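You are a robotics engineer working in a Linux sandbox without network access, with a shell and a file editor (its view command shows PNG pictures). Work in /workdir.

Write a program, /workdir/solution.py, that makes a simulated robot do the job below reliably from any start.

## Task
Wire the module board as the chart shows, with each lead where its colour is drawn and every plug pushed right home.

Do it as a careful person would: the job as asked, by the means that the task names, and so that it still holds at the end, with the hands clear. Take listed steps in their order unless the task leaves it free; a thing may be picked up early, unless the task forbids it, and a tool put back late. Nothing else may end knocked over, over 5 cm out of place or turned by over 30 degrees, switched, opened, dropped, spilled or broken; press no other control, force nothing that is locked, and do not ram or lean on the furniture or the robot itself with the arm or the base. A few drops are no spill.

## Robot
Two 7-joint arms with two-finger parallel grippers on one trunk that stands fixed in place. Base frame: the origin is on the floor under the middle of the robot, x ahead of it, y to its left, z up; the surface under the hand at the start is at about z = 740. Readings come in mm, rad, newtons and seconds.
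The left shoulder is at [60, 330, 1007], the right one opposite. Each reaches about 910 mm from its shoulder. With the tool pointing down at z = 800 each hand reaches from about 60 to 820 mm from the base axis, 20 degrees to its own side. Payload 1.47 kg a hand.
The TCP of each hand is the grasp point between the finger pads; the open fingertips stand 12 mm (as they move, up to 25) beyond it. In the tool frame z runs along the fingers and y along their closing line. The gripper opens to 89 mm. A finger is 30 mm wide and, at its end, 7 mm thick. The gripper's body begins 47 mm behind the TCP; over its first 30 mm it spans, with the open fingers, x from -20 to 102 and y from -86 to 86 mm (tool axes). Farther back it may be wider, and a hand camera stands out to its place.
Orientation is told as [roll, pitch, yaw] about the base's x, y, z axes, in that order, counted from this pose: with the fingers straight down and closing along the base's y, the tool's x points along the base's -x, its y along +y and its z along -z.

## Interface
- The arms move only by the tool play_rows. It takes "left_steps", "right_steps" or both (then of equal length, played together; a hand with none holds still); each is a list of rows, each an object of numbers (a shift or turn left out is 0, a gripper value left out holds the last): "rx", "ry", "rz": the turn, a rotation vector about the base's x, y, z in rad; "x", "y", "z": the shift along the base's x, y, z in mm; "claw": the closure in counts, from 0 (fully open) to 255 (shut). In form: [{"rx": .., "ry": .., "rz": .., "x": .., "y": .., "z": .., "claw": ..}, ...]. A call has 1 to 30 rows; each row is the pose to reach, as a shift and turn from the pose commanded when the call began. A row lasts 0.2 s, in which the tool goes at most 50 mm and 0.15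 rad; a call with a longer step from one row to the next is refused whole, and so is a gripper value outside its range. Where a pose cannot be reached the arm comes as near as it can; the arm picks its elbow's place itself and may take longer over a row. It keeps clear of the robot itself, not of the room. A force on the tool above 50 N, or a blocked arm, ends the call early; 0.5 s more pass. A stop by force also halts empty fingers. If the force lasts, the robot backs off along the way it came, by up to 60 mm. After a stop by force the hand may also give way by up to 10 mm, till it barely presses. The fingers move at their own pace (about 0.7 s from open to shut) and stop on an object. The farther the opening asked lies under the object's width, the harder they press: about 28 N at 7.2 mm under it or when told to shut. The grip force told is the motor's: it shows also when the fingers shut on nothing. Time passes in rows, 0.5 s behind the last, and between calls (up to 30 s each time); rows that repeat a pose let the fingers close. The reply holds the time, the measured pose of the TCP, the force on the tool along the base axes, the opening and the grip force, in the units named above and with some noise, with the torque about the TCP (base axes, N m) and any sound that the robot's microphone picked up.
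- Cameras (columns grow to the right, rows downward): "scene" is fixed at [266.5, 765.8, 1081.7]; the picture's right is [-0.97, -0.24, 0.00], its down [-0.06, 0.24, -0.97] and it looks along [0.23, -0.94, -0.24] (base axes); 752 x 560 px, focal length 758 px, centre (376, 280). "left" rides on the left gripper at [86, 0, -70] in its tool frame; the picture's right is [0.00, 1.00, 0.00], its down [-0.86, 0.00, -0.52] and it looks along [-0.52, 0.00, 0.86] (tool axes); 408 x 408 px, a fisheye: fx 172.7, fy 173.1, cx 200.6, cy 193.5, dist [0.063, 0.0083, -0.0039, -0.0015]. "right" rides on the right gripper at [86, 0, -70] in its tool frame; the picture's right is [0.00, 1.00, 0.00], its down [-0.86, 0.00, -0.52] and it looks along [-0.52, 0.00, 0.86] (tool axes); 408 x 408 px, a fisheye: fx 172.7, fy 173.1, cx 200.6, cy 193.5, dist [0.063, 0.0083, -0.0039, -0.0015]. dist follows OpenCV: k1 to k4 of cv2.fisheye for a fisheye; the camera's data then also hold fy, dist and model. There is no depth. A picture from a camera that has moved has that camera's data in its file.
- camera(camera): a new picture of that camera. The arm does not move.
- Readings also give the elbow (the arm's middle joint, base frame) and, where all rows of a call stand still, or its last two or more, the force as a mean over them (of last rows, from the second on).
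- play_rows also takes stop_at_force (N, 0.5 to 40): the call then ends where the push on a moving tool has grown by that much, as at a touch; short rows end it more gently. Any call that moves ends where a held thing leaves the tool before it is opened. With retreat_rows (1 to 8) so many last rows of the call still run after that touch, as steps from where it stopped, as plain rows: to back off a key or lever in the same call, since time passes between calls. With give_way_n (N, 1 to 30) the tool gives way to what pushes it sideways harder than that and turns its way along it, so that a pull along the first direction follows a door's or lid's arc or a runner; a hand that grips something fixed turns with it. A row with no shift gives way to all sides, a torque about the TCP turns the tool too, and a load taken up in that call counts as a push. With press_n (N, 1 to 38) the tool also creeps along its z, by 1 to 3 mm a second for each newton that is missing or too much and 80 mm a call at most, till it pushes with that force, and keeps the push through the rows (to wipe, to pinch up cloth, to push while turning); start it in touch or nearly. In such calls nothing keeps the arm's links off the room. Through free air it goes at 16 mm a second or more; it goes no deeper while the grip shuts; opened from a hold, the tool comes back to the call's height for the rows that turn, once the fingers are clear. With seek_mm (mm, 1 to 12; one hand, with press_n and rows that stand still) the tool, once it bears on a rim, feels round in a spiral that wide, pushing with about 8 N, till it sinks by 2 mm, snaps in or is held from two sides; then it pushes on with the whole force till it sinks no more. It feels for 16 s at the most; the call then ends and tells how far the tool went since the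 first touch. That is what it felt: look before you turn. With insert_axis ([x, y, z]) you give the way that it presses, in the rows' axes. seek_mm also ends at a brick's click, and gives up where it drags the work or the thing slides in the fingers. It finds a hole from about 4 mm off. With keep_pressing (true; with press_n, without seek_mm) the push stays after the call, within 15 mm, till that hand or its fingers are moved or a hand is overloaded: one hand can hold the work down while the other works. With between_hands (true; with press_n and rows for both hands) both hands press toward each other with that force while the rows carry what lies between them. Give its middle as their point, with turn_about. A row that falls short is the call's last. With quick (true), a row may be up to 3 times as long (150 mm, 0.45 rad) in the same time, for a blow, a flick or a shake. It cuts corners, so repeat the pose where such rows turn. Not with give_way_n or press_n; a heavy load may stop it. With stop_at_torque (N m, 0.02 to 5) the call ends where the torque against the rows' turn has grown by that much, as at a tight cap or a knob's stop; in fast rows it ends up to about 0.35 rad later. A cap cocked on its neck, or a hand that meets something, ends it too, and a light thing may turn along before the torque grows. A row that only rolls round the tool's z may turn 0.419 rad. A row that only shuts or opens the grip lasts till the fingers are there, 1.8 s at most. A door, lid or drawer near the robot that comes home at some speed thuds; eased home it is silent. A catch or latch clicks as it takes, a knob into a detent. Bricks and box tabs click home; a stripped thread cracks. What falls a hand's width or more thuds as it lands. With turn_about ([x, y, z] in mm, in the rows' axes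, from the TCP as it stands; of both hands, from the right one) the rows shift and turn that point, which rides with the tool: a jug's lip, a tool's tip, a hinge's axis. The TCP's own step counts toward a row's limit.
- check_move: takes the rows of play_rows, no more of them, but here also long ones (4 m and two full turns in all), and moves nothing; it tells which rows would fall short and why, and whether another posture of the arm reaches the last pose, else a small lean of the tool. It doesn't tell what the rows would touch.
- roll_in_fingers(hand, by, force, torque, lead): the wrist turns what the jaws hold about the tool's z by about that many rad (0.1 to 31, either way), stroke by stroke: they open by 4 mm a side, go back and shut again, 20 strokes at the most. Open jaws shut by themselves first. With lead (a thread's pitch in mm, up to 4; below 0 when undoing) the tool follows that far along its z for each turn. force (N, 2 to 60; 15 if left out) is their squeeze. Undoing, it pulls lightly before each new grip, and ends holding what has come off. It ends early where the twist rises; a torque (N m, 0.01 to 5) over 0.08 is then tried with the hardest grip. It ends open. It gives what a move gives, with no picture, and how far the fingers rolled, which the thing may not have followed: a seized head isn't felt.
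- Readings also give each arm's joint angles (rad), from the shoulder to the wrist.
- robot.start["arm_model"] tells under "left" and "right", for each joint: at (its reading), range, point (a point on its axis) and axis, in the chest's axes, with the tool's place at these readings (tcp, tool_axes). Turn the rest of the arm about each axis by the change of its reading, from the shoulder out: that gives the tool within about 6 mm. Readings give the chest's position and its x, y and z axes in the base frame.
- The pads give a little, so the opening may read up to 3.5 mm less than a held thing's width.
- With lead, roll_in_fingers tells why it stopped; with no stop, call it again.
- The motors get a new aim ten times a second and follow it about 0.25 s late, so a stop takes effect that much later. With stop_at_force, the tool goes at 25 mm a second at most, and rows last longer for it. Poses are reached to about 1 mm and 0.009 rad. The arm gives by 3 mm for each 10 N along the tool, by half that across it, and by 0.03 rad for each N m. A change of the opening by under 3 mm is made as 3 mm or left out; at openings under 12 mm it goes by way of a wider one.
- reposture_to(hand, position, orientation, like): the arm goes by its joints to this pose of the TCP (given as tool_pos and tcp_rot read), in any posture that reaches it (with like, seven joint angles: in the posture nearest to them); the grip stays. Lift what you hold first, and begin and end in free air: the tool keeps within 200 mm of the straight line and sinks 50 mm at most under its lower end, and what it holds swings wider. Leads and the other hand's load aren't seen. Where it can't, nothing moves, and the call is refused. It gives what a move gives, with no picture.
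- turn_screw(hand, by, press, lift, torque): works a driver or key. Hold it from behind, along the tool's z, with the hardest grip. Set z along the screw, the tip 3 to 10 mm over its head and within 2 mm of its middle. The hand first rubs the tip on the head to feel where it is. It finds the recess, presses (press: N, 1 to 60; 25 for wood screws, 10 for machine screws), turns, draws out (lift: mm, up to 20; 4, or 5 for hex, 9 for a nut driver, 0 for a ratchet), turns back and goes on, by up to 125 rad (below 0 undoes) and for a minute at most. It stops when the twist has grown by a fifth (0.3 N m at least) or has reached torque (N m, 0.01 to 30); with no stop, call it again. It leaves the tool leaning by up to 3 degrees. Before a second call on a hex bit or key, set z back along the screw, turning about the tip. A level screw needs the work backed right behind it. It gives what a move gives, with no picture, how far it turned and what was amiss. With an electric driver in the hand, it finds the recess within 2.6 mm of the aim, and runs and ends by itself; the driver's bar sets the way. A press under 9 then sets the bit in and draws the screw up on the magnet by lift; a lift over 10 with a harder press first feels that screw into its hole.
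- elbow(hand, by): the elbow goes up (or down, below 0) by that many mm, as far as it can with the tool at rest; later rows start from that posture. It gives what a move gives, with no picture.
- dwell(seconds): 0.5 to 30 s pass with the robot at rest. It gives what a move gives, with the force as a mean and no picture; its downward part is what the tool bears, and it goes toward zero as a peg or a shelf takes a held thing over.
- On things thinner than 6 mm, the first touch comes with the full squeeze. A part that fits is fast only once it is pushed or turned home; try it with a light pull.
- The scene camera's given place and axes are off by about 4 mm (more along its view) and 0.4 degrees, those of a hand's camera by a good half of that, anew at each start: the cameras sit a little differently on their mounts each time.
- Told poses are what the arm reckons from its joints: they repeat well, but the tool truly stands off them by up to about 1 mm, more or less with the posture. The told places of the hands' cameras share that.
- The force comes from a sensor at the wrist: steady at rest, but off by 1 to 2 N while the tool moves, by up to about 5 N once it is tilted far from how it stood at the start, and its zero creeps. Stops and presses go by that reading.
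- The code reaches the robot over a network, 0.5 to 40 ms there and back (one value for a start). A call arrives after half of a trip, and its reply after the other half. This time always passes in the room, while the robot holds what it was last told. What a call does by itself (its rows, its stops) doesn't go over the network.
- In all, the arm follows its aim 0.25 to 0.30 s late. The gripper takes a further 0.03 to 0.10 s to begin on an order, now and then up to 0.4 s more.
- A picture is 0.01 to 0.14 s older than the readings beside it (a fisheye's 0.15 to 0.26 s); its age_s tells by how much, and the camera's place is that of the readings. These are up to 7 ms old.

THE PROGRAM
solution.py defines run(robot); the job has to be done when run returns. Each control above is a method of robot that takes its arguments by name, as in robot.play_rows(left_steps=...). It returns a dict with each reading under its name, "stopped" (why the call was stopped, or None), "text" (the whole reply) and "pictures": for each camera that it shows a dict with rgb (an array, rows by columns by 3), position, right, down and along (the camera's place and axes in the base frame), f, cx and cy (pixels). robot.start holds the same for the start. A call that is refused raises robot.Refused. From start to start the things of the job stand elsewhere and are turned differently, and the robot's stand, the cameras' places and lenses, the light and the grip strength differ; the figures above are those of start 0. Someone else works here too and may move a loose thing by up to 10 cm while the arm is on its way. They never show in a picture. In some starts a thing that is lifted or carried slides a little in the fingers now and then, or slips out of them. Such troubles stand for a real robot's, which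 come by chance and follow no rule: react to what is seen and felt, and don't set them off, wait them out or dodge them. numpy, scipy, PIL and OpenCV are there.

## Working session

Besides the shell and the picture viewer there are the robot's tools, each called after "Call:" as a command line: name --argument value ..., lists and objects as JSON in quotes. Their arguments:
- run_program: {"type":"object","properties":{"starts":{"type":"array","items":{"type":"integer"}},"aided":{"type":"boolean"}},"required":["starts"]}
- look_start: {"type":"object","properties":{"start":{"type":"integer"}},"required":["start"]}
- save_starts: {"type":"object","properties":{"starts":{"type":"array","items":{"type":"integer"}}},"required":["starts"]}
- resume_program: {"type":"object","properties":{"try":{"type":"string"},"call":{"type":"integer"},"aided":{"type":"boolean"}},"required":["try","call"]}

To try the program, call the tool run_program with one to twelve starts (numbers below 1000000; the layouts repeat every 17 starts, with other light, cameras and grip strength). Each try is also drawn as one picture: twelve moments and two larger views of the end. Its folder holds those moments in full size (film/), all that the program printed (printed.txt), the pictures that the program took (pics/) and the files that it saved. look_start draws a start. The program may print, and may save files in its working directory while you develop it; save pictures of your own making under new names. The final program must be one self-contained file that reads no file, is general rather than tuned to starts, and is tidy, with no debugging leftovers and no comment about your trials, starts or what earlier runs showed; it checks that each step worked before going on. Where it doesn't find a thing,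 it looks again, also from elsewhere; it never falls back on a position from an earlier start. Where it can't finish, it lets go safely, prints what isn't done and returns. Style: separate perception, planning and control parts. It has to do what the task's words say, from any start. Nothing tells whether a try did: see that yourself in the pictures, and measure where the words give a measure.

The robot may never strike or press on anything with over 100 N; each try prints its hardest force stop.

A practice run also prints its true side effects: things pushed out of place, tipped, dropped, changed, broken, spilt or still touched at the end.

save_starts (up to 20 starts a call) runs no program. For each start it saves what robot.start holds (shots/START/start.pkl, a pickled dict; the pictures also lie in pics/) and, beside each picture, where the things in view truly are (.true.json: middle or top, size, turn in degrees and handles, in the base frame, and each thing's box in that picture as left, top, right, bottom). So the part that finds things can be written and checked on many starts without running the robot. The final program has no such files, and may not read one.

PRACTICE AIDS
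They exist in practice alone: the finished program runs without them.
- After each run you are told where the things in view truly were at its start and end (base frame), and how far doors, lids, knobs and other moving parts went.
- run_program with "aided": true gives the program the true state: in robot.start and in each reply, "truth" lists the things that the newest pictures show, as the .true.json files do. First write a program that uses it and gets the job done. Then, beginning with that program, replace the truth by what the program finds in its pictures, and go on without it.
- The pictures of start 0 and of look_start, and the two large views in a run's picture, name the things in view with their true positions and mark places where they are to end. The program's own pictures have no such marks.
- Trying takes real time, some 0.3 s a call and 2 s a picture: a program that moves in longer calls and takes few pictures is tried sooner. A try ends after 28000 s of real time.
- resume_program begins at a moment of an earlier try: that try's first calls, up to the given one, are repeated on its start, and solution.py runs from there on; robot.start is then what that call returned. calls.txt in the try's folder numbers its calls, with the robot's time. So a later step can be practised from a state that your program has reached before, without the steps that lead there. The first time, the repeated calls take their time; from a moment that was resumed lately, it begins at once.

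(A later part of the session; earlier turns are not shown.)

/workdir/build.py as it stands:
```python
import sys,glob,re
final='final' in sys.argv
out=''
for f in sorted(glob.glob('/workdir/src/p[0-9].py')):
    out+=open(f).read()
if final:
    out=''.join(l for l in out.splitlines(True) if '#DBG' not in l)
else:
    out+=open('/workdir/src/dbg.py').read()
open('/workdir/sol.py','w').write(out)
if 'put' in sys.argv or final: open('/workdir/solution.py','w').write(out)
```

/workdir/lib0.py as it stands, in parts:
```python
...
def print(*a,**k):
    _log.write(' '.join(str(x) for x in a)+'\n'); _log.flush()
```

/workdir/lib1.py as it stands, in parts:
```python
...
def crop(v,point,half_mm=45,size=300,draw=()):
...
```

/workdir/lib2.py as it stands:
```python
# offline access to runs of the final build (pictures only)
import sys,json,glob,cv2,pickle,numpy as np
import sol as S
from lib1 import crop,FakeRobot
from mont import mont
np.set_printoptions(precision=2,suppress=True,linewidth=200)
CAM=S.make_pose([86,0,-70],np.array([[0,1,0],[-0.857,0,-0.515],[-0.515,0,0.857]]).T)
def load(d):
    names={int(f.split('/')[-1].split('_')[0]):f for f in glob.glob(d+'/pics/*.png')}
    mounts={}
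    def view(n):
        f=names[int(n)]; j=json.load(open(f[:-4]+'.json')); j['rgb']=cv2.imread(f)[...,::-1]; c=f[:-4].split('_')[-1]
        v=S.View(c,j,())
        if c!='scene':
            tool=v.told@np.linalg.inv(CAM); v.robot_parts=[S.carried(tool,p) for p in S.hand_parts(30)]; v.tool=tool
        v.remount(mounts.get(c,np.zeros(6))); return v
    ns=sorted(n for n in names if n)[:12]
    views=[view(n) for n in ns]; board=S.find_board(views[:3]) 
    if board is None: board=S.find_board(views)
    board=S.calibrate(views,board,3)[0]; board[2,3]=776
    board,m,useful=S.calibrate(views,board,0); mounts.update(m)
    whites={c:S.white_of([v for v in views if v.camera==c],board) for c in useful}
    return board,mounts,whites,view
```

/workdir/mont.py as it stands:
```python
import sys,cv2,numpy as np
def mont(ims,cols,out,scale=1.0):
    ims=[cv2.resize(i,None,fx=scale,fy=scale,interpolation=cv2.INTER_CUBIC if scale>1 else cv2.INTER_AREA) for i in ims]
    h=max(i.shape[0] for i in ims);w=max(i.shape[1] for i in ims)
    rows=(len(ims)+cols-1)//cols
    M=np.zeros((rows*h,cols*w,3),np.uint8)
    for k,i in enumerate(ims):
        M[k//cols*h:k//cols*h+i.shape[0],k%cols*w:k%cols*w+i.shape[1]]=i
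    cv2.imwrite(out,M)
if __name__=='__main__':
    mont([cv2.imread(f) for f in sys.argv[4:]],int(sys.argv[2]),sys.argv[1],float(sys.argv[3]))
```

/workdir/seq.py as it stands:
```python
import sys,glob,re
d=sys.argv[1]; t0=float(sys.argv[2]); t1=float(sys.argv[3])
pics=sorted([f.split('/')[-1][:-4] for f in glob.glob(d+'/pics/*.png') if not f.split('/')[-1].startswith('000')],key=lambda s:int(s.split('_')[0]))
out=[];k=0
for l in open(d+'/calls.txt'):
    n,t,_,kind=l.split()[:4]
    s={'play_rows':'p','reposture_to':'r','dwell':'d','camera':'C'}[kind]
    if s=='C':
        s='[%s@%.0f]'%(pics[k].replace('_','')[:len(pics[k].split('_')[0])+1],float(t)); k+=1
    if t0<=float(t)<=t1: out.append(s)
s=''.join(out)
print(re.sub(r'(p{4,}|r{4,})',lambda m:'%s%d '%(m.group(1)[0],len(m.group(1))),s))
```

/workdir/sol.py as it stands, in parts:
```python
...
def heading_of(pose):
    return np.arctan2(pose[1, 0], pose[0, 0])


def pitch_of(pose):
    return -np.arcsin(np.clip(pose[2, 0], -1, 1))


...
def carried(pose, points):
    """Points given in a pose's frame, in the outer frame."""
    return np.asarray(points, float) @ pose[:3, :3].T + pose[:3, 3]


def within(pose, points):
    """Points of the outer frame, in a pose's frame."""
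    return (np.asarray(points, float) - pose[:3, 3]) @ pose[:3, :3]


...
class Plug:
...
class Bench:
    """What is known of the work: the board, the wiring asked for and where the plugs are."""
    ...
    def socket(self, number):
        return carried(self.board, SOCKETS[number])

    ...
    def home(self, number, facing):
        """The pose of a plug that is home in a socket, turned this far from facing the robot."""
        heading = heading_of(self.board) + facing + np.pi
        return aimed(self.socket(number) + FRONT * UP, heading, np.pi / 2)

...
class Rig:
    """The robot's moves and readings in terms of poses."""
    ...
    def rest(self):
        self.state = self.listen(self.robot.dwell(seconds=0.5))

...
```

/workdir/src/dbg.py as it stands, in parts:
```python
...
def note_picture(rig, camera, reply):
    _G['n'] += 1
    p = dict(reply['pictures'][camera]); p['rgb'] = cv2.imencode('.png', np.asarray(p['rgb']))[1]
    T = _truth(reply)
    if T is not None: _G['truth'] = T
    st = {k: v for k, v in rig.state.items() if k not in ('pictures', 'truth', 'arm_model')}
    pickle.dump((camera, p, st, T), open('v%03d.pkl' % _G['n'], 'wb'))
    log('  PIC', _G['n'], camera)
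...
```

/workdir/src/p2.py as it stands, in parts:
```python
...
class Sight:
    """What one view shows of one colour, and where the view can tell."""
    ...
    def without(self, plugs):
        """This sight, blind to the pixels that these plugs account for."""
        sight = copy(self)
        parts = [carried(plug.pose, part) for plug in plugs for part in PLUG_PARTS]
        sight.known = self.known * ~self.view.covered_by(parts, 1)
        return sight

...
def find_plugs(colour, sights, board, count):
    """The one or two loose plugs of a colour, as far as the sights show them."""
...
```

View /workdir/v/m.png

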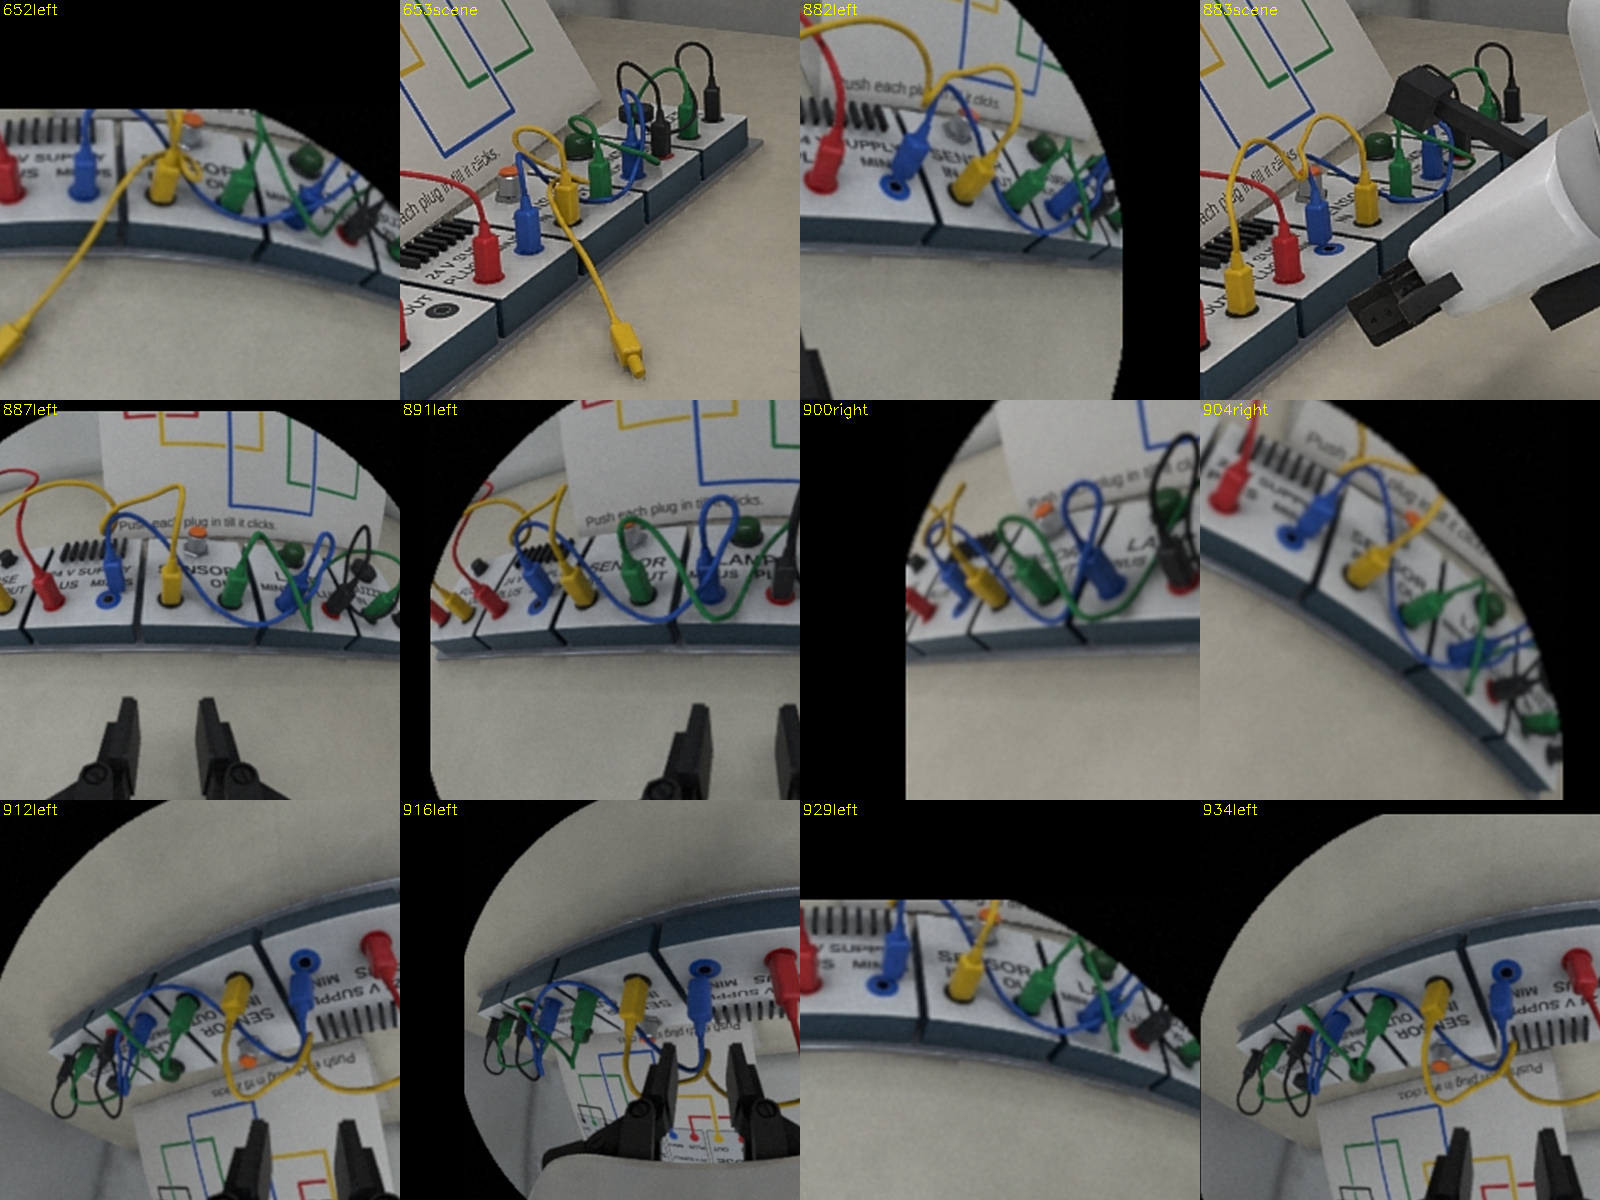

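```bash
cd /workdir && awk '$2>=994 && $2<=1375{printf "%s%s%.1f ", ($4=="reposture_to"?"\n"$1"@"$2" R":""), ($4=="dwell"?"d":""), $2-p} {p=$2}' runs/043_start76/calls.txt | cut -c1-260; ls runs/043_start76/pics | sed -n '1,400p' | grep png | tr '\n' ' ' | cut -c1-1500; ls runs/043_start76/film
```

```text
d1.1 0.0 
609@996.3 R1.3 0.8 1.5 1.4 2.4 1.8 
615@1005.6 R1.4 
616@1006.8 R1.2 
617@1008.0 R1.2 
618@1009.8 R1.8 
619@1010.9 R1.1 
620@1012.1 R1.2 d1.0 1.4 8.4 1.1 1.2 1.1 1.2 1.2 1.1 1.2 1.6 1.1 2.1 1.2 2.8 1.1 1.0 1.1 2.6 1.1 0.9 1.2 2.8 1.4 6.3 
646@1060.3 R1.0 1.2 3.0 1.1 2.7 1.1 1.0 1.1 2.9 1.1 6.4 
657@1082.9 R1.0 1.4 2.9 1.2 2.8 1.2 0.9 1.2 2.5 1.4 6.3 
668@1105.8 R1.1 
669@1107.5 R1.7 1.0 2.9 1.4 1.4 1.2 0.8 1.1 2.4 1.2 0.7 1.2 2.2 1.2 0.8 1.2 3.4 1.6 1.1 1.1 3.6 1.2 1.1 1.1 3.6 1.2 6.3 
696@1154.6 R1.1 0.9 3.0 1.1 2.8 1.2 0.9 1.2 2.8 1.1 6.4 
707@1177.0 R1.0 1.0 2.9 1.2 3.1 1.1 0.9 1.2 2.4 1.5 0.9 1.1 2.9 1.2 0.9 1.2 2.8 1.4 6.3 
726@1212.0 R1.0 1.0 3.0 1.3 1.4 1.2 0.7 1.2 2.4 1.2 0.8 1.1 1.8 1.2 1.7 d1.1 1.1 1.2 1.2 1.1 1.2 1.2 1.1 1.2 1.1 1.2 1.2 1.1 1.2 1.2 1.1 1.6 1.6 6.3 
760@1261.0 R1.0 
761@1262.9 R1.9 
762@1265.0 R2.1 
763@1267.2 R2.2 
764@1270.1 R2.9 
765@1271.8 R1.7 1.0 2.9 1.2 3.0 1.1 1.0 1.1 2.9 1.1 6.4 
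776@1294.6 R1.1 1.1 3.1 1.2 2.3 1.2 0.8 1.2 2.3 1.2 1.6 d1.0 1.4 1.1 1.2 1.2 1.1 1.2 1.1 1.2 1.2 1.1 1.2 1.1 1.2 1.2 1.1 1.6 1.2 6.3 
806@1340.1 R1.8 0.9 3.0 1.2 2.8 1.1 0.9 1.2 2.8 1.2 6.4 
817@1363.2 R1.6 
818@1364.9 R1.7 
819@1367.7 R2.8 
820@1370.1 R2.4 
821@1371.7 R1.6 d1.0 0.0 0.1 
825@1374.8 R2.0 
000_left.png 000_right.png 000_scene.png 004_left.png 006_right.png 007_scene.png 016_left.png 021_left.png 026_left.png 030_left.png 042_right.png 047_right.png 051_right.png 054_right.png 060_scene.png 063_right.png 064_scene.png 071_left.png 075_left.png 1004_left.png 1007_left.png 1019_left.png 1020_scene.png 1023_left.png 1024_scene.png 1027_left.png 1031_left.png 1035_left.png 1038_left.png 1039_scene.png 1042_left.png 1047_left.png 1074_left.png 1075_scene.png 1079_left.png 1082_left.png 1097_left.png 1098_scene.png 1102_left.png 1105_left.png 1122_left.png 1123_scene.png 1126_left.png 1127_scene.png 1130_left.png 1134_left.png 1138_left.png 1141_left.png 1142_scene.png 1149_right.png 1152_right.png 1168_left.png 1169_scene.png 1172_left.png 1173_scene.png 1176_left.png 1180_left.png 1184_left.png 1187_left.png 1188_scene.png 1194_right.png 1197_right.png 1227_left.png 1228_scene.png 1232_left.png 1236_left.png 123_left.png 124_scene.png 1262_left.png 1263_scene.png 1266_left.png 1267_scene.png 1271_left.png 1276_left.png 129_left.png 1303_left.png 1304_scene.png 1307_left.png 1308_scene.png 1311_left.png 1315_left.png 1319_left.png 1322_left.png 1323_scene.png 1329_right.png 1332_right.png 1333_scene.png 1336_right.png 1337_scene.png 133_left.png 1342_left.png 1346_left.png 1350_left.png 1353_left.png 1354_scene.png 1357_left.png 1364_right.png 1397_left.png 1398_scene.png 1401_left.png 1402_scene.png 1407_right.png 1410_right.png 1419_right.png 1420_scene.png 1423_ri
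00_0s.png
01_2878s.png
02_3391s.png
03_3719s.png
04_3958s.png
05_4044s.png
06_4103s.png
07_4184s.png
08_4333s.png
09_4354s.png
10_4660s.png
11_4680s.png
```

```bash
cd /workdir && python3 build.py && python3 - <<'EOF'
s=open('sol.py').read()
s+='''
def run(robot):
    rig = Rig.__new__(Rig); rig.robot, rig.state, rig.snapped, rig.popped, rig.idle_force = robot, robot.start, False, False, {}
    print(robot.start["text"][:600])
    for c in ("scene", "left"):
        rig.rest(); note_picture(rig, c, robot.camera(camera=c))
'''
open('solution.py','w').write(s)
EOF
```

```text
(no output)
```

Call:
resume_program --try "043_start76" --call 669 --aided true

```text
start 76: the program ran to its end; ended at 1163 s after 4 calls; force stops 0; side effects: none; picture: runs/044_start76/film.png
truly, at the start (base frame, mm): red lead middle [447.0, 304.0, 743.0]; red plug middle [543.0, 341.0, 747.0], turned -82.0 degrees; red plug middle [549.0, 295.0, 747.0], turned -82.0 degrees; yellow lead middle [403.0, 31.0, 757.0]; yellow plug middle [504.0, 18.0, 747.0], turned -165.0 degrees; yellow plug middle [491.0, -13.0, 748.0], turned -28.0 degrees; green lead middle [435.0, -85.0, 743.0]; green plug middle [537.0, -92.0, 747.0], turned -105.0 degrees; green plug middle [525.0, -135.0, 747.0], turned -107.0 degrees; black lead middle [422.0, 234.0, 743.0]; black plug middle [523.0, 255.0, 747.0], turned -91.0 degrees; black plug middle [521.0, 209.0, 747.0], turned -91.0 degrees; blue lead middle [432.0, 98.0, 743.0]; blue plug middle [529.0, 133.0, 747.0], turned -83.0 degrees; blue plug middle [535.0, 87.0, 747.0], turned -83.0 degrees
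truly, at the end (base frame, mm): red lead middle [673.0, 282.0, 802.0]; red plug middle [589.0, 181.0, 752.0], turned -44.0 degrees; red plug middle [653.0, 319.0, 794.0], turned 94.0 degrees; yellow lead middle [654.0, 170.0, 808.0]; yellow plug middle [599.0, 147.0, 754.0], turned 82.0 degrees; yellow plug middle [562.0, 190.0, 754.0], turned 63.0 degrees; green lead middle [660.0, 8.0, 811.0]; green plug middle [652.0, -72.0, 788.0], turned 90.0 degrees; green plug middle [652.0, 76.0, 788.0], turned 89.0 degrees; black lead middle [603.0, -65.0, 806.0]; black plug middle [528.0, -96.0, 750.0], turned 171.0 degrees; black plug middle [652.0, -22.0, 788.0], turned 90.0 degrees; blue lead middle [652.0, 82.0, 813.0]; blue plug middle [652.0, 174.0, 788.0], turned 174.0 degrees; blue plug middle [652.0, 26.0, 788.0], turned 90.0 degrees; wiring chart middle [897.0, -1.0, 873.0], turned -84.0 degrees
time: 1160.9
left_tool_pos: [578.9, 173.5, 838.4]
left_tcp_rot: [0.001, 1.047, -3.136]
left_wrist_force: [-0.7, 0.1, 0.2]
left_wrist_torque: [-0.03, -0.05, -0.03]
left_finger_gap: 30.5
left_finger_force: 0.0
left_joint angles: [0.656, 0.557, -0.119, 2.487, 0.562, -0.929, 0.0]
left_elbow: [220.9, 214.0, 1227.9]
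right_tool_pos: [399.9, -340.3, 1100.2]
right_tcp_rot: [0.002, 0.347, -3.14]
right_wrist_force: [-0.6, 0.5, -0.3]
right_wrist_torque: [-0.08, -0.11, -0.03]
right_finger_gap: 30.0
right_finger_force: 0.1
right_joint angles: [0.12, -0.763, -0.106, 2.405, -0.093, 1.15, 0.052]
right_elbow: [
```

```bash
cd /workdir && python3 build.py final && cmp solution.py old/final_043.py && python3 build.py && sed -n '/^def find_grasps/,/^def cheapest/p' src/p3.py | head -230; sed -n 1,32p src/p3.py
```

```text
def find_grasps(bench, plug, leans, rolled=False, awkward=False):
    """The clear grasps of a plug; awkward ones are nearer the nose or have the camera forward."""
    level = aimed(plug.middle, heading_of(plug.pose), pitch_of(plug.pose))
    rolls = np.arange(0, 360, 22.5) if rolled else [0.0]
    frames = [level @ aimed([0, 0, 0], 0, 0, roll * DEG) for roll in rolls]
    frames = [frame for frame in frames if abs(frame[2, 1]) < 0.4 and frame[2, 2] > -0.2]
    variants = ((0, False), (7, False), (0, True), (7, True)) if awkward else ((0, False),)
    grasps = []
    for frame, lean, (advance, flipped) in itertools.product(frames, leans, variants):
        options = []
        for depth, opening, cost in REACHES:
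            grasp = Grasp(plug, frame, grip_pose(lean, depth, advance, flipped), opening)
            tightness = grasp_cost(bench, grasp)
            if tightness is not None:
                grasp.cost = (cost + tightness + leans[lean] + 3 * abs(frame[2, 1])
                              + 0.4 * advance + 1.5 * flipped)
                options.append(grasp)
                if tightness == 0:
                    break
        grasps += sorted(options, key=lambda option: option.cost)[:1]
    return sorted(grasps, key=lambda grasp: grasp.cost)[:60]


def clean(grasps):
    """Those grasps that promise an exact enough hold for plugging in."""
    return [grasp for grasp in grasps if grasp.cost < 4]


def end_grasps(bench, plug):
    """The upright grasps of a plug's nose or boot, in which a finger may wedge others aside."""
    frame = aimed(plug.middle, heading_of(plug.pose), pitch_of(plug.pose))
    aside = FINGER_HALF_WIDTH + 1.5 + BODY_HALF * abs(frame[2, 0])
    grasps = []
    for shoulder, flipped, offset in itertools.product((FRONT, REAR - 4), (False, True),
                                                       (-3.5, 0, 3.5)):
        level = aimed(carried(frame, [shoulder, 0, 0]), heading_of(frame))
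        down = min(9, within(bench.board, level[:3, 3])[2] - BENCH - 2)
        tool = level @ make_pose([np.sign(shoulder) * aside, offset, FINGER_END - down],
                                 FINGERS_DOWN @ rotation([0, 0, np.pi * flipped]))
        grasp = Grasp(plug, frame, np.linalg.inv(frame) @ tool, 17, width=END_WIDTH)
        tightness = grasp_cost(bench, grasp, wedging=3.0)
        if tightness is not None:
            grasps.append(replace(grasp, cost=2.5 + tightness + 0.4 * abs(offset) + 0.5 * flipped))
    return grasps


def jobs_toward(bench, grasp, socket, goal, cost):
    """The jobs that take a grasped plug to a goal, with either hand and either way round."""
    def tail_heading(frame):
        return np.arctan2(frame[0, 1], -frame[1, 1])

    tail, other = wrap(tail_heading(grasp.frame)), bench.other_end(grasp.plug)
    if other is not None:
        toward = other.middle - grasp.plug.middle
        bearing = np.arctan2(toward[1], toward[0])
        tail = bearing + wrap(tail - bearing)
    easy = tail_heading(goal) - tail
    contrary = easy - 2 * np.pi * np.sign(easy)
    for turn, twisting in ((easy, 0), (contrary, 4 * bench.anchored(grasp.plug))):
        if abs(turn) < 235 * DEG:
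            for side, sign in SIDES.items():
                reaching = max(0, -sign * (goal[1, 3] + grasp.frame[1, 3]) / 2) / 150
                yield Job(grasp, side, socket, goal, turn,
                          grasp.cost + cost + twisting + abs(turn) / 2 + reaching)


def landing_place(bench, colour, socket, goal):
    """The cost and the board's y of letting down a lead's free end clear of the other plugs."""
    own, mate = (SOCKETS[n, 1] for n in sorted(bench.sockets_of(colour), key=lambda n: n != socket))
    others = np.array([within(bench.board, plug.middle)[1]
                       for plug in bench.loose if plug.colour != colour])
    offsets = np.arange(-100, 101, 20)
    resting = own + 0.75 * offsets - 65 * goal[:3, 2] @ bench.board[:3, 1]
    costs = (2.5 * np.exp(-((resting[:, None] - others) / 45) ** 2).sum(axis=1)
             + np.abs(offsets - 70 * np.sign(mate - own)) / 150
             + np.exp(-((resting - own) / 45) ** 2)
             + np.maximum(0, np.abs(resting) - 240) / 30)
    return costs.min(), own + offsets[costs.argmin()]


def insertion_jobs(bench, plug, grasps, sockets):
    """The ways to take a plug to one of these sockets."""
    for socket, facing in itertools.product(sockets, (0, 15, -15, 30, -30)):
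        goal = bench.home(socket, facing * DEG)
        cost = (abs(facing * DEG) + abs(goal[1, 3] - plug.middle[1]) / 200
                + 2 * (bench.other_end(plug) is None))
        if not bench.anchored(plug):
            cost += landing_place(bench, plug.colour, socket, goal)[0]
        for grasp in grasps:
            hand = carried(goal @ grasp.grip, hand_points(OPEN))
            room = min(bench.clearance(hand + 9 * UP, plug) - 1,
                       bench.loose_clearance(hand, plug) + 3)
            if room >= 2.5:
                yield from jobs_toward(bench, grasp, socket, goal, cost + max(0, 8 - room) / 2)


def open_places(bench, plug):
    """Poses on the open bench from which a plug could be plugged in, each with its cost."""
    here, anchored = within(bench.board, plug.middle), bench.anchored(plug)
    for x, y in itertools.product((-125, -165) if anchored else (-200,),
                                  np.clip(here[1], -180, 180) + np.array([0, -60, 60])):
        place = carried(bench.board, [x, y, BENCH + BODY_HALF])
        span = distance(place, bench.other_end(plug).middle) / CORD_LENGTH if anchored else 0
        for heading in (180, 135, -135, 0) if span < 0.75 else ():
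            pose = aimed(place, heading_of(bench.board) + heading * DEG)
            strayed = shifted(pose, 8 * bench.board[:3, 0])
            tightness = grasp_cost(bench, Grasp(plug, strayed, grip_pose(22), OPEN))
            if tightness is not None and tightness < 3.5:
                crowding = max(0, 45 - bench.loose_clearance(place[None], plug)) / 8
                yield pose, crowding + abs(y - here[1]) / 100 + 5 * max(0, span - 0.6)


def clearing_jobs(bench, plug, grasps):
    """The ways to lay a plug down on the open bench."""
    for pose, cost in open_places(bench, plug):
        goal = shifted(pose, 5 * UP)
        for grasp in sorted(grasps, key=lambda grasp: grasp.cost)[:12]:
            if bench.clearance(carried(goal @ grasp.grip, hand_points(OPEN)), plug) > 1:
                yield from jobs_toward(bench, grasp, None, goal, cost)


def socket_grasps(plug):
    """The grasps of a plug that stands in a socket, with room to press it further."""
    return [Grasp(plug, plug.pose, grip_pose(lean, 5, -5), NARROW + 4, cost)
            for lean, cost in LEANS.items()]


def gauge_pose(plug):
    """The tool's pose with the fingertips astride a standing plug's boot, on its rear shoulder."""
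    axes = grip_pose(30)[:3, :3]
    return plug.pose @ make_pose([REAR, 0, -1] - axes @ [-FINGER_HALF_WIDTH, 0, FINGER_END], axes)


def sweep_poses(bench, start, goal, places, sense=0.0):
    """Poses at places in the board's frame that turn evenly from start to goal, in this sense."""
    turn = rotation_vector(goal[:3, :3] @ start[:3, :3].T)
    if abs(sense) > np.pi / 2 and turn[2] * sense < 0:
        turn -= 2 * np.pi * unit(turn)
    return [make_pose(carried(bench.board, place), rotation(turn * k / len(places)) @ start[:3, :3])
            for k, place in enumerate(places, 1)]


def dangling_poses(bench, job, first, last):
    """A lead's first plug goes so high that the other one dangles and lands off the board."""
    x = max(-245, 385 - bench.board[0, 3])
    y = landing_place(bench, job.plug.colour, job.socket, job.goal)[1]
    over = [np.clip(first[0], x, -150), first[1], DANGLING]
    slanted = job.goal @ aimed([0, 0, 0], 0, -60 * DEG)
    rising = [*np.linspace(first, over, 4)[1:], *np.linspace(over, [x, y, DANGLING], 3)[1:]]
    landing = np.linspace([x, y, TOUCHING], last, 4)
    return (sweep_poses(bench, job.grasp.frame, slanted, rising, job.turn)
            + sweep_poses(bench, slanted, slanted, landing[:1])
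            + sweep_poses(bench, slanted, job.goal, landing[1:]))


def carry_poses(bench, job):
    """The plug's poses from just lifted to just over its goal; it is turned away from the board."""
    start, goal = job.grasp.frame, job.goal
    lifted = shifted(start, LIFT * (UP if job.plug in bench.seated.values() else job.grasp.way_out))
    way_back = min(overhang(bench, lifted @ job.grasp.grip), 110)
    drawn = shifted(lifted, -way_back * bench.board[:3, 0])
    first, last = within(bench.board, [drawn[:3, 3], goal[:3, 3]])
    before, over = np.array([-55, last[1], 62]), shifted(goal, (NOSE_LENGTH + 16) * UP)
    if job.socket is not None and not bench.anchored(job.plug):
        return [lifted, drawn, *dangling_poses(bench, job, first, before), over]
    turned = np.array([-120 if job.socket is not None else last[0],
                       (first[1] + last[1]) / 2, max(first[2], 45)])
    shares = np.linspace(0, 1.5, max(4, int(abs(job.turn) / 0.7) + 2))[1:, None].clip(0, 1)
    places = first + shares * (turned - first)
    poses = [lifted, drawn, *sweep_poses(bench, start, goal, places, job.turn)]
    if job.socket is None:
        return [*poses, shifted(goal, 25 * UP)]
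    return [*poses, *sweep_poses(bench, goal, goal, [before]), over]


def follow(bench, arm, tools, joints, obstacles):
    """The postures that lead through these poses, each with its strain, or None."""
    steps = []
    for tool in tools:
        before, joints = joints, arm.solve(tool, joints)
        if joints is None or np.abs(joints - before).max() > 1.3:
            return None
        room = arm_clearance(bench, arm, joints, obstacles)
        if room < 5:
            return None
        steps.append((joints, 8 * np.sum(arm.cramp(joints, 0.6) ** 2) + max(0, 40 - room) / 15
                      + 1.2 * joints[2] ** 2 + np.abs(joints - before).max() ** 2))
    return steps


def rehearse(bench, arm, job, obstacles):
    """The job with its route (tool poses and postures up to the goal) and full cost, or None."""
    poses = [job.grasp.frame, *carry_poses(bench, job), job.goal]
    tools, hand = [pose @ job.grasp.grip for pose in poses], hand_points(HELD_GAP)
    if min(bench.clearance(carried(tool, hand), job.plug) for tool in tools[1:-1]) < 6:
        return None
    rehearsed = []
    for joints in arm.postures(tools[-1]):
        steps = follow(bench, arm, tools[::-1], joints, obstacles)
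        hovering = steps and follow(bench, arm, [job.grasp.tool(HOVER)], steps[-2][0], obstacles)
        if hovering:
            postures, strain = zip(*steps[::-1])
            cost = job.cost + np.mean(strain) + (strain[0] + strain[-1] + hovering[0][1]) / 2
            rehearsed.append(replace(job, route=list(zip(tools, postures)), cost=cost))
    return min(rehearsed, key=lambda job: job.cost, default=None)


def cheapest(bench, arms, jobs):


# ======================================================================================
# Planning
# ======================================================================================

OPEN, NARROW, ASTRIDE = 30.0, 22.0, 9.5
HELD_GAP, END_WIDTH = 2 * BODY_HALF, 6.0
NOSE_LENGTH = TIP - FRONT
LIFT, HOVER = 45.0, 110.0
# Over the sockets: where a lead held by one plug dangles free, and where it just touches the bench.
DANGLING, TOUCHING = 270.0, 220.0
TIGHTEST_ELBOW = 2.92
# By how much the empty hand may be raised at the start and at the goal of a move.
DETOURS = ((0, 0), (60, 0), (0, 60), (60, 60), (130, 60), (60, 130), (130, 130), (200, 200))

# Ways of gripping with what they cost: the hand's lean over the cord in degrees, and how much
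# deeper than the bench would allow the fingers reach at which opening.
LEANS = {30: 0.0, 22: 0.5, 36: 0.9, 14: 1.5}
STEEPER_LEANS = {**LEANS, 44: 1.5}
MOVING_LEANS = {10: 0.0, 30: 0.3, -10: 0.3, -30: 0.6, -50: 1.0}
REACHES = ((5, OPEN, 0.0), (2.5, OPEN, 0.4), (0, OPEN, 0.8), (5, NARROW, 1.2), (0, NARROW, 2.0))

# What the arms keep off, in the board's frame: the board, the chart and the bench's flanks.
KEEP_OFF = (MODULES, BASE_PLATE, RAISED_PARTS,
            np.array([[-330.0, -2000, -800], [2000, 2000, BENCH]]),
            np.array([[115.0, -450, BENCH], [2000, 450, 260]]),
            np.array([[-330.0, 440, BENCH], [2000, 2000, 40]]),
            np.array([[-2000.0, -2000, -800], [2000, -585, 2000]]))


class Arm:
```

```bash
cd /workdir && sed -n '/^class Bench/,/^def find_grasps/p' src/p3.py; sed -n '/^def find_plugs/,/^def standing_match/p' src/p2.py | head -90; sed -n '/^def fit_plug/,/^def find_plugs/p' src/p2.py | head -90
```

```text
class Bench:
    """What is known of the work: the board, the wiring asked for and where the plugs are."""
    board: np.ndarray
    wiring: tuple = ()
    seated: dict = field(default_factory=dict)
    loose: list = field(default_factory=list)
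    failed_grasps: list = field(default_factory=list)

    def socket(self, number):
        return carried(self.board, SOCKETS[number])

    def sockets_of(self, colour):
        return [number for number, wanted in enumerate(self.wiring) if wanted == colour]

    def open_sockets(self, colour):
        return [number for number in self.sockets_of(colour) if number not in self.seated]

    def other_end(self, plug):
        """Where the other plug of this plug's lead is, or None."""
        return next((other for other in [*self.seated.values(), *self.loose]
                     if other.colour == plug.colour and other is not plug), None)

    def anchored(self, plug):
        """Whether the other plug of this plug's lead is in a socket."""
        return self.other_end(plug) in self.seated.values()

    def home(self, number, facing):
        """The pose of a plug that is home in a socket, turned this far from facing the robot."""
        heading = heading_of(self.board) + facing + np.pi
        return aimed(self.socket(number) + FRONT * UP, heading, np.pi / 2)

    def clearance(self, points, besides=None):
        """How far points are from all that is fixed, but for one plug."""
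        local = within(self.board, points)
        standing = [plug for plug in self.seated.values() if plug is not besides]
        return min(plug_clearance(points, standing),
                   *(box_distance(local, box).min() for box in KEEP_OFF))

    def loose_clearance(self, points, besides=None):
        return plug_clearance(points, [plug for plug in self.loose if plug is not besides], cord=12)


def arm_clearance(bench, arm, joints, obstacles):
    """How far an arm's links are from the bench and from other balls."""
    middles, radii = arm.balls(joints)
    apart = distance(middles[:, None], obstacles[0]) - radii[:, None] - obstacles[1]
    local = within(bench.board, middles)
    return min(apart.min() - 60, *((box_distance(local, box) - radii).min() for box in KEEP_OFF))


def viewpoint(board, x, y, height, heading, lean, camera_turn):
    """A tool pose over the bench; with a camera turn of 180 degrees the camera is on top."""
    axes = rotation([0, 0, heading * DEG]) @ rotation([0, -lean * DEG, 0]) @ FINGERS_DOWN
    return board @ make_pose([x, y, BENCH + height], axes @ rotation([0, 0, camera_turn * DEG]))


def overhang(bench, tool):
    """How far the hand has to come toward the robot to be clear of the seated leads' cords."""
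    hand = within(bench.board, carried(tool, hand_points(OPEN)))
    return (hand[hand[:, 2] < 140, 0] + 35).max(initial=0) if bench.seated else 0.0


def plan_transit(bench, arm, start, goal, obstacles):
    """Postures that lead the empty hand from one posture to another over everything."""
    cords = np.array([[-70.0, -250, BENCH], [60, 250, 110 if bench.seated else 0]])

    def room(joints):
        hand = carried(arm.forward(joints)[0], hand_points(OPEN)[::3])
        return np.array([bench.clearance(hand),
                         box_distance(within(bench.board, hand), cords).min(),
                         arm_clearance(bench, arm, joints, obstacles)])

    def clear(a, b):
        length = np.abs(b - a).max()
        slack = [8, 30, 8] if length < 0.5 else 5
        needed = np.minimum([40, 15, 15], np.minimum(room(a), room(b)) - slack)
        between = np.linspace(a, b, int(length / 0.12) + 3)[1:-1]
        return all((room(joints) > needed).all() for joints in between)

    def raised(joints, height):
        tries = (arm.solve(shifted(arm.forward(joints)[0], [slope * height, 0, height]), joints)
                 for slope in (-0.3, 0.4))
        return next((posture for posture in tries if posture is not None), None)

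    for up, down in DETOURS:
        path = [start] + [raised(joints, height) for joints, height in ((start, up), (goal, down))
                          if height] + [goal]
        if all(joints is not None for joints in path) and all(map(clear, path, path[1:])):
            return path[1:]
    return None


def grip_pose(lean, depth=0.0, advance=0.0, flipped=False):
    """The tool's pose in a plug's frame: leaning back over the cord, clear of the plug's front."""
    axes = rotation([0, -lean * DEG, 0]) @ FINGERS_DOWN
    ends = np.array([[x, 0, FINGER_END] for x in (-FINGER_HALF_WIDTH, FINGER_HALF_WIDTH)]) @ axes.T
    position = [FRONT - 3 - 0.3 * depth + advance - ends[:, 0].max(), 0,
                2 - BODY_HALF - depth - ends[:, 2].min()]
    return make_pose(position, axes @ rotation([0, 0, np.pi * flipped]))


@dataclass(eq=False)
class Grasp:
    """A way to take a plug; frame is the plug's pose as the closing jaws will leave it."""
    plug: Plug
    frame: np.ndarray
    grip: np.ndarray
    opening: float
    cost: float = 0.0
    width: float = HELD_GAP

    @property
    def way_out(self):
        return UP if self.width == END_WIDTH else unit(self.frame[:3, 2] + 0.5 * UP)

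    def tool(self, standoff=0.0):
        return shifted(self.frame @ self.grip, standoff * self.way_out)


@dataclass(eq=False)
class Job:
    """One plug's way into a socket, or to a better place on the bench if socket is None."""
    grasp: Grasp
    side: str
    socket: int
    goal: np.ndarray
    turn: float
    cost: float
    route: list = None

    @property
    def plug(self):
        return self.grasp.plug


def grasp_cost(bench, grasp, wedging=1.0):
    """How tight or unpromising a grasp is, or None if the hand would hit something."""
    tool = grasp.tool()
    hand = carried(tool, hand_points(grasp.opening))
    if bench.clearance(hand, grasp.plug) < 1.5:
        return None
    swept = np.vstack([hand + standoff * grasp.way_out for standoff in (3, 20, 40)])
    fixed, loose = bench.clearance(swept, grasp.plug), bench.loose_clearance(swept, grasp.plug)
    if fixed < 2.5 or loose < -wedging:
        return None
    repeats = sum(distance(tool[:3, 3], failed[:3, 3]) < 20
                  and np.trace(tool[:3, :3].T @ failed[:3, :3]) > 2.9
                  for failed in bench.failed_grasps)
    return max(0, 4.5 - fixed) + max(0, 4 - loose) + 2.5 * repeats


def find_grasps(bench, plug, leans, rolled=False, awkward=False):
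def find_plugs(colour, sights, board, count):
    """The one or two loose plugs of a colour, as far as the sights show them."""
    middles = likely_middles(sights, board)
    first = surest_plug(colour, sights, board, middles)
    plugs = [first] if first else []
    if count == 2 and first:
        rest = [sight.without(plugs) for sight in sights]
        second = surest_plug(colour, rest, board, likely_middles(rest, board))
        if second and distance(second.middle, first.middle) > 11:
            plugs.append(second)
    if count == 2 and (len(plugs) < 2 or plugs[1].match < 0.72
                       or distance(plugs[0].middle, plugs[1].middle) < 30):
        pair = find_touching(colour, sights, board, middles)
        if pair and pair[0].match > max([0.7] + [plug.match - 0.02 for plug in plugs]):
            return pair
    return plugs


def standing_match(sights, home):
def fit_plug(sights, board, middle, heading, pitch):
    """The plug pose near a guess that fits the sights best, and how well it matches them."""
    (pose,), match = fit_outline(
        sights, lambda v: [aimed(middle + v[:3], heading + v[3], pitch + v[4], v[5])],
        np.array([8, 8, 4, 0.4, 0.2, 0.15]))
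    resting = board[2, 3] + BENCH + BODY_HALF
    if pose[2, 3] - resting + 0.5 * TIP * abs(pose[2, 0]) < 3:
        (pose,), match = fit_lying(sights, [aimed(np.r_[pose[:2, 3], resting], heading_of(pose))])
    return pose, match


def oddness(board, pose):
    """How much less credible a pose is that floats, has its nose up or is at the bench's edge."""
    x, _, height = within(board, pose[:3, 3])
    floating = height - BENCH - BODY_HALF - TIP * abs(pose[2, 0]) if x < MODULES[0, 0] - 20 else 0
    return (0.12 * smoothstep(floating, 8, 25) + 0.06 * smoothstep(pose[2, 0], 0.05, 0.2)
            + 0.15 * smoothstep(x - WORK_ZONE[0, 0], 55, 15))


def fit_either_way(colour, sights, board, middle, heading, pitch):
    """The better of the fits with the nose at the one end or at the other."""
    ahead = fit_plug(sights, board, middle, heading, pitch)
    pose = ahead[0]
    behind = fit_plug(sights, board, carried(pose, [FRONT + REAR, 0, 0]),
                      heading_of(pose) + np.pi, abs(pitch_of(pose)) * (pitch_of(pose) < 0))
    plugs = [Plug(colour, pose, match - oddness(board, pose)) for pose, match in (ahead, behind)]
    return max(plugs, key=lambda plug: plug.match)


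def find_touching(colour, sights, board, middles):
    """Two plugs that lie flat against each other, in the cluster that these points lie in."""
    resting = middles[np.abs(within(board, middles)[:, 2] - BENCH - BODY_HALF) < 1]
    if not len(resting):
        return []
    grid = np.mgrid[-30:31:3, -30:31:3, 0:1].reshape(3, -1).T
    poses = np.array([aimed(resting[0] + offset, heading) for offset in grid
                      for heading in np.arange(0, 360, 12) * DEG])
    inside = PROBES[PROBES[:, 2] > 0, :2]
    points = poses[:, None, :3, 3] + inside @ poses[:, :3, :2].transpose(0, 2, 1)
    score = sum(sight.weight(resting[0]) * (sight.at(points) * [[[2]], [[-1]]]).sum(axis=(0, 2))
                for sight in sights)
    poses = poses[np.argsort(-score)[:200]]
    patches = patches_around(sights, poses)
    if not patches:
        return []
    outlines = np.array([np.concatenate([patch.scale * patch.outline([pose]) for patch in patches])
                         for pose in poses])
    overlap = outlines @ outlines.T
    alone = overlap.diagonal() - 2 * outlines @ np.concatenate([p.scale * p.value for p in patches])
    misfit = alone + alone[:, None] + 1.2 * overlap
    misfit[distance(poses[:, None, :3, 3], poses[:, :3, 3]) < 11] = np.inf
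    pair, match = fit_lying(sights, poses[list(np.unravel_index(misfit.argmin(), misfit.shape))])
    apart = distance(pair[0][:3, 3], pair[1][:3, 3]) > 11
    return [Plug(colour, pose, match) for pose in pair if apart]


def surest_plug(colour, sights, board, middles):
    """The plug near one of these points that the sights show best, or None."""
    guesses, best = plug_guesses(sights, board, middles), None
    for _ in range(3):
        if not guesses or guesses[0][0] < 0.3 or (best is not None and best.match > 0.78):
            break
        _, middle, heading, pitch = guesses[0]
        plug = fit_either_way(colour, sights, board, middle, heading, pitch)
        if plug.match > (0.55 if best is None else best.match):
            best = plug
        taken = np.array([[REAR - 4, -10, -14], [FRONT + 6, 10, 14]])
        guesses = [guess for guess in guesses if distance(guess[1], middle) > 8
                   and box_distance(within(plug.pose, guess[1]), taken) > 0]
    return best


def find_plugs(colour, sights, board, count):
```

```bash
cd /workdir && python3 seq.py runs/043_start76 1400 2100 | fold -w 220; cat lib1.py
```

```text
rrrd[912l@1406]rrd[916l@1411]rp8 rrd[929l@1433][930s@1433]rrd[934l@1440]rd[937l@1442]rrp8 r4 d[953l@1472][954s@1472]rrd[958l@1479]rd[961l@1481]r4 p7 rrd[976l@1507][977s@1508]rd[980l@1510][981s@1510]rd[984l@1514]rrd[988l@
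1520]rrd[992l@1525]rd[995l@1528][996s@1528]r6 d[1004l@1540]rd[1007l@1543]rp7 rrd[1019l@1564][1020s@1564]rd[1023l@1566][1024s@1566]rd[1027l@1570]rrd[1031l@1576]rrd[1035l@1581]rd[1038l@1583][1039s@1583]rd[1042l@1589]rrrd[1
047l@1597]rp7 r6 p7 r4 d[1074l@1644][1075s@1644]rrd[1079l@1650]rd[1082l@1653]rrrp7 rrrd[1097l@1680][1098s@1680]rrd[1102l@1686]rd[1105l@1688]rrp9 r4 d[1122l@1720][1123s@1720]rd[1126l@1722][1127s@1722]rd[1130l@1726]rrd[113
4l@1733]rrd[1138l@1737]rd[1141l@1740][1142s@1740]r5 d[1149r@1752]rd[1152r@1756]r6 p7 rd[1168l@1787][1169s@1787]rd[1172l@1790][1173s@1790]rd[1176l@1793]rrd[1180l@1800]rrd[1184l@1804]rd[1187l@1807][1188s@1807]r4 d[1194r@18
19]rd[1197r@1826]rp8 r6 p9 r4 d[1227l@1885][1228s@1885]rrd[1232l@1892]rrd[1236l@1898]rrp20 rrd[1262l@1941][1263s@1941]rd[1266l@1944][1267s@1944]rrd[1271l@1952]rrrd[1276l@1960]rrrp20 rrd[1303l@2006][1304s@2006]rd[1307l@20
09][1308s@2009]rd[1311l@2013]rrd[1315l@2019]rrd[1319l@2024]rd[1322l@2027][1323s@2027]r4 d[1329r@2041]rd[1332r@2046][1333s@2046]rd[1336r@2049][1337s@2049]rrrd[1342l@2056]rrd[1346l@2063]rrd[1350l@2067]rd[1353l@2070][1354s@
2070]rd[1357l@2076]r5 d[1364r@2092]rr
import sys,pickle,glob,cv2,numpy as np
sys.path.insert(0,'/workdir')
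import sol as S
from mont import mont
class FakeRobot:
    def __init__(s,start): s.start=start
def load(d):
    board,mounts,whites,start=pickle.load(open(d+'/state.pkl','rb'))
    rig=S.Rig(FakeRobot(start))
    def view(n):
        c,p,st,T=pickle.load(open(f'{d}/v{int(n):03d}.pkl','rb')); p=dict(p); p['rgb']=cv2.imdecode(p['rgb'],1)
        rig.state=st; v=S.View(c,p,rig.outline()); v.remount(mounts[c]); v.truth=T; v.state=st
        return v
    return board,mounts,whites,rig,view
def crop(v,point,half_mm=45,size=300,draw=()):
    c=v.project(np.array(point)); h=half_mm/v.pixel_size(np.array(point)); k=size/2/h
    M=np.array([[k,0,size/2-k*c[0]],[0,k,size/2-k*c[1]]])
    im=cv2.warpAffine(v.rgb.astype(np.uint8),M,(size,size),flags=cv2.INTER_CUBIC)[...,::-1].copy()
    for pts,col in draw:
        px=v.project(pts)*k+M[:,2]
        cv2.polylines(im,[(cv2.convexHull(px.astype(np.float32))*8).round().astype(np.int32)],True,col,1,cv2.LINE_AA,3)
    return im
```

```bash
cd /workdir && cat > t30.py <<'EOF'
from lib2 import *
board,mounts,whites,view=load('runs/043_start76')
b=S.Bench(board); b.wiring=tuple('red yellow red blue yellow green blue black green black'.split())
for k in range(10):
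    if k!=3: b.seated[k]=S.Plug(b.wiring[k],b.home(k,0))
def sights(vs): return [S.Sight(v,'blue',whites[v.camera],board).without([b.seated[6]]) for v in vs if v.camera in whites]
ims=[]
for ns in ([904,905],[904,905,912,916],[929,930],[929,930,934,937],[953,954],[953,954,958,961],[976,977,980],[1019,1020,1023]):
    vs=[view(n) for n in ns]
    ps=S.find_plugs('blue',sights(vs),board,1)
    for p in ps:
        print(ns,S.within(board,p.middle).round(),'h%.0f p%.0f m%.2f'%(S.heading_of(p.pose)/S.DEG,S.pitch_of(p.pose)/S.DEG,p.match))
    v=vs[-1] if vs[-1].camera!='scene' else vs[0]
    box=np.array([[x,y,z] for x in (S.REAR,S.FRONT) for y in (-7,7) for z in (-7,7)])
    ims.append(crop(v,b.socket(3)+[0,0,20],90,330,[(S.carried(p.pose,box),(0,0,255)) for p in ps]))
mont(ims,4,'v/m.png',1)
EOF
python3 t30.py; sed -n '/^def likely_middles/,/^def fit_lying/p' src/p2.py | head -75
```

```text
[904, 905] [20. 65. 10.] h-19 p-0 m0.82
[904, 905, 912, 916] [20. 65. 11.] h-13 p-1 m0.89
[929, 930] [23. 65. 11.] h-14 p-1 m0.83
[929, 930, 934, 937] [22. 65. 11.] h-10 p-2 m0.90
[953, 954] [22. 64. 11.] h-14 p-1 m0.83
[953, 954, 958, 961] [21. 65. 11.] h-9 p-2 m0.90
[976, 977, 980] [ 7. 68. 23.] h-19 p78 m0.84
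[1019, 1020, 1023] [10. 67.  9.] h162 p1 m0.80
def likely_middles(sights, board):
    """Points that look like the inside of a plug's body from every view that shows them."""
    step = 3.0
    x, y = np.meshgrid(*(np.arange(low, high, step) for low, high in WORK_ZONE.T[:2]))
    found = []
    for height in BENCH + BODY_HALF + np.array([0, 6, 13, 20, 28, 36, 45, 55, 67, 80]):
        points = carried(board, np.dstack([x, y, np.full_like(x, height)]))
        shown = np.array([[cv2.GaussianBlur(layer, None, 3.5 / step) for layer in sight.at(points)]
                          for sight in sights])
        lacking = (shown[:, 1] - shown[:, 0]).max(axis=0)
        score = shown[:, 0].sum(axis=0) / (shown[:, 1].sum(axis=0) + 0.3) - 0.5 * lacking
        clear = box_distance(within(board, points), MODULES) > BODY_HALF - 3
        peak = score > cv2.dilate(score, np.ones((5, 5), np.uint8)) - 0.08
        good = clear & peak & (score > 0.36)
        found.append(np.column_stack([points[good], score[good] - 0.002 * (height - BENCH)]))
    found = np.vstack(found)
    return found[np.argsort(-found[:, 3])[:260], :3]


# Probes on and around a plug: along its axis, across it, and whether the plug is there.
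PROBES = np.array([(s, across, 1) for s in (-14, -3, 8) for across in (-4, 4)]
                  + [(s, 0, 1) for s in (-34, -24, 16, 20, 25)]
                  + [(s, side * across, -1) for side in (-1, 1)
                     for s, across in ((-27, 8), (-12, 13), (6, 13), (22, 9))]
                  + [(35, 0, -1), (39, 0, -1)], float)


def plug_guesses(sights, board, middles):
    """Rough plug poses as (score, middle, heading, pitch), the best first."""
    if not len(middles):
        return []
    angles = np.array([(heading, pitch * DEG) for pitch in (-40, -20, 0, 20, 40, 60, 80)
                       for heading in np.arange(0, 360, 12 / np.cos(pitch * DEG)) * DEG])
    axes = Rotation.from_euler("ZY", angles).apply([1, 0, 0])
    total, weight = np.zeros((2, len(middles), len(axes)))
    for sight in sights:
        across = np.cross(axes, unit(middles - sight.view.pose[:3, 3])[:, None])
        points = (middles[:, None, None] + axes[:, None] * PROBES[:, :1]
                  + unit(across)[:, :, None] * PROBES[:, 1:2])
        value, known = sight.at(points)
        trust = sight.weight(middles)[:, None] * np.linalg.norm(across, axis=-1)
        total += trust * ((2 * value - known) @ PROBES[:, 2])
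        weight += trust * (0.7 * known.sum(axis=-1) + 0.3 * len(PROBES))
    height = within(board, middles)[:, 2:] - BENCH - BODY_HALF
    sunk = np.maximum(0, TIP * np.abs(axes[:, 2]) - 4 - height)
    score = total / weight - 0.02 * sunk - 0.001 * height - 0.05 * np.abs(axes[:, 2])
    best = score.argmax(axis=1)
    return sorted(((score[k, b], middles[k], *angles[b]) for k, b in enumerate(best)),
                  key=lambda guess: -guess[0])


def outline_distance(view, poses, pixels):
    """How many pixels outside the outline of some plugs these pixels are."""
    nearest = np.inf
    for pose, part in itertools.product(poses, PLUG_PARTS):
        corners = view.project(carried(pose, part))
        corners = corners[cv2.convexHull(corners.astype(np.float32), returnPoints=False).ravel()]
        outward = unit(np.roll(corners, -1, axis=0) - corners)[:, ::-1] * [1, -1]
        beyond = pixels @ outward.T - (corners * outward).sum(axis=1)
        nearest = np.minimum(nearest, beyond.max(axis=1))
    return nearest


class Patch:
    """The pixels of a sight around some plugs, for comparing them with the plugs' outline."""

    def __init__(self, sight, poses):
        view = self.view = sight.view
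        middle = poses[0][:3, 3]
        margin = 1.5 + 4 / view.pixel_size(middle)
        rigid = np.vstack(PLUG_PARTS[:3])
        corners = view.project(np.vstack([carried(pose, rigid) for pose in poses]))
        low = np.clip(corners.min(axis=0) - margin, 0, view.shape[::-1]).astype(int)
        high = np.clip(corners.max(axis=0) + margin + 1, 0, view.shape[::-1]).astype(int)
        pixels = np.mgrid[low[0]:high[0], low[1]:high[1]].reshape(2, -1).T
```

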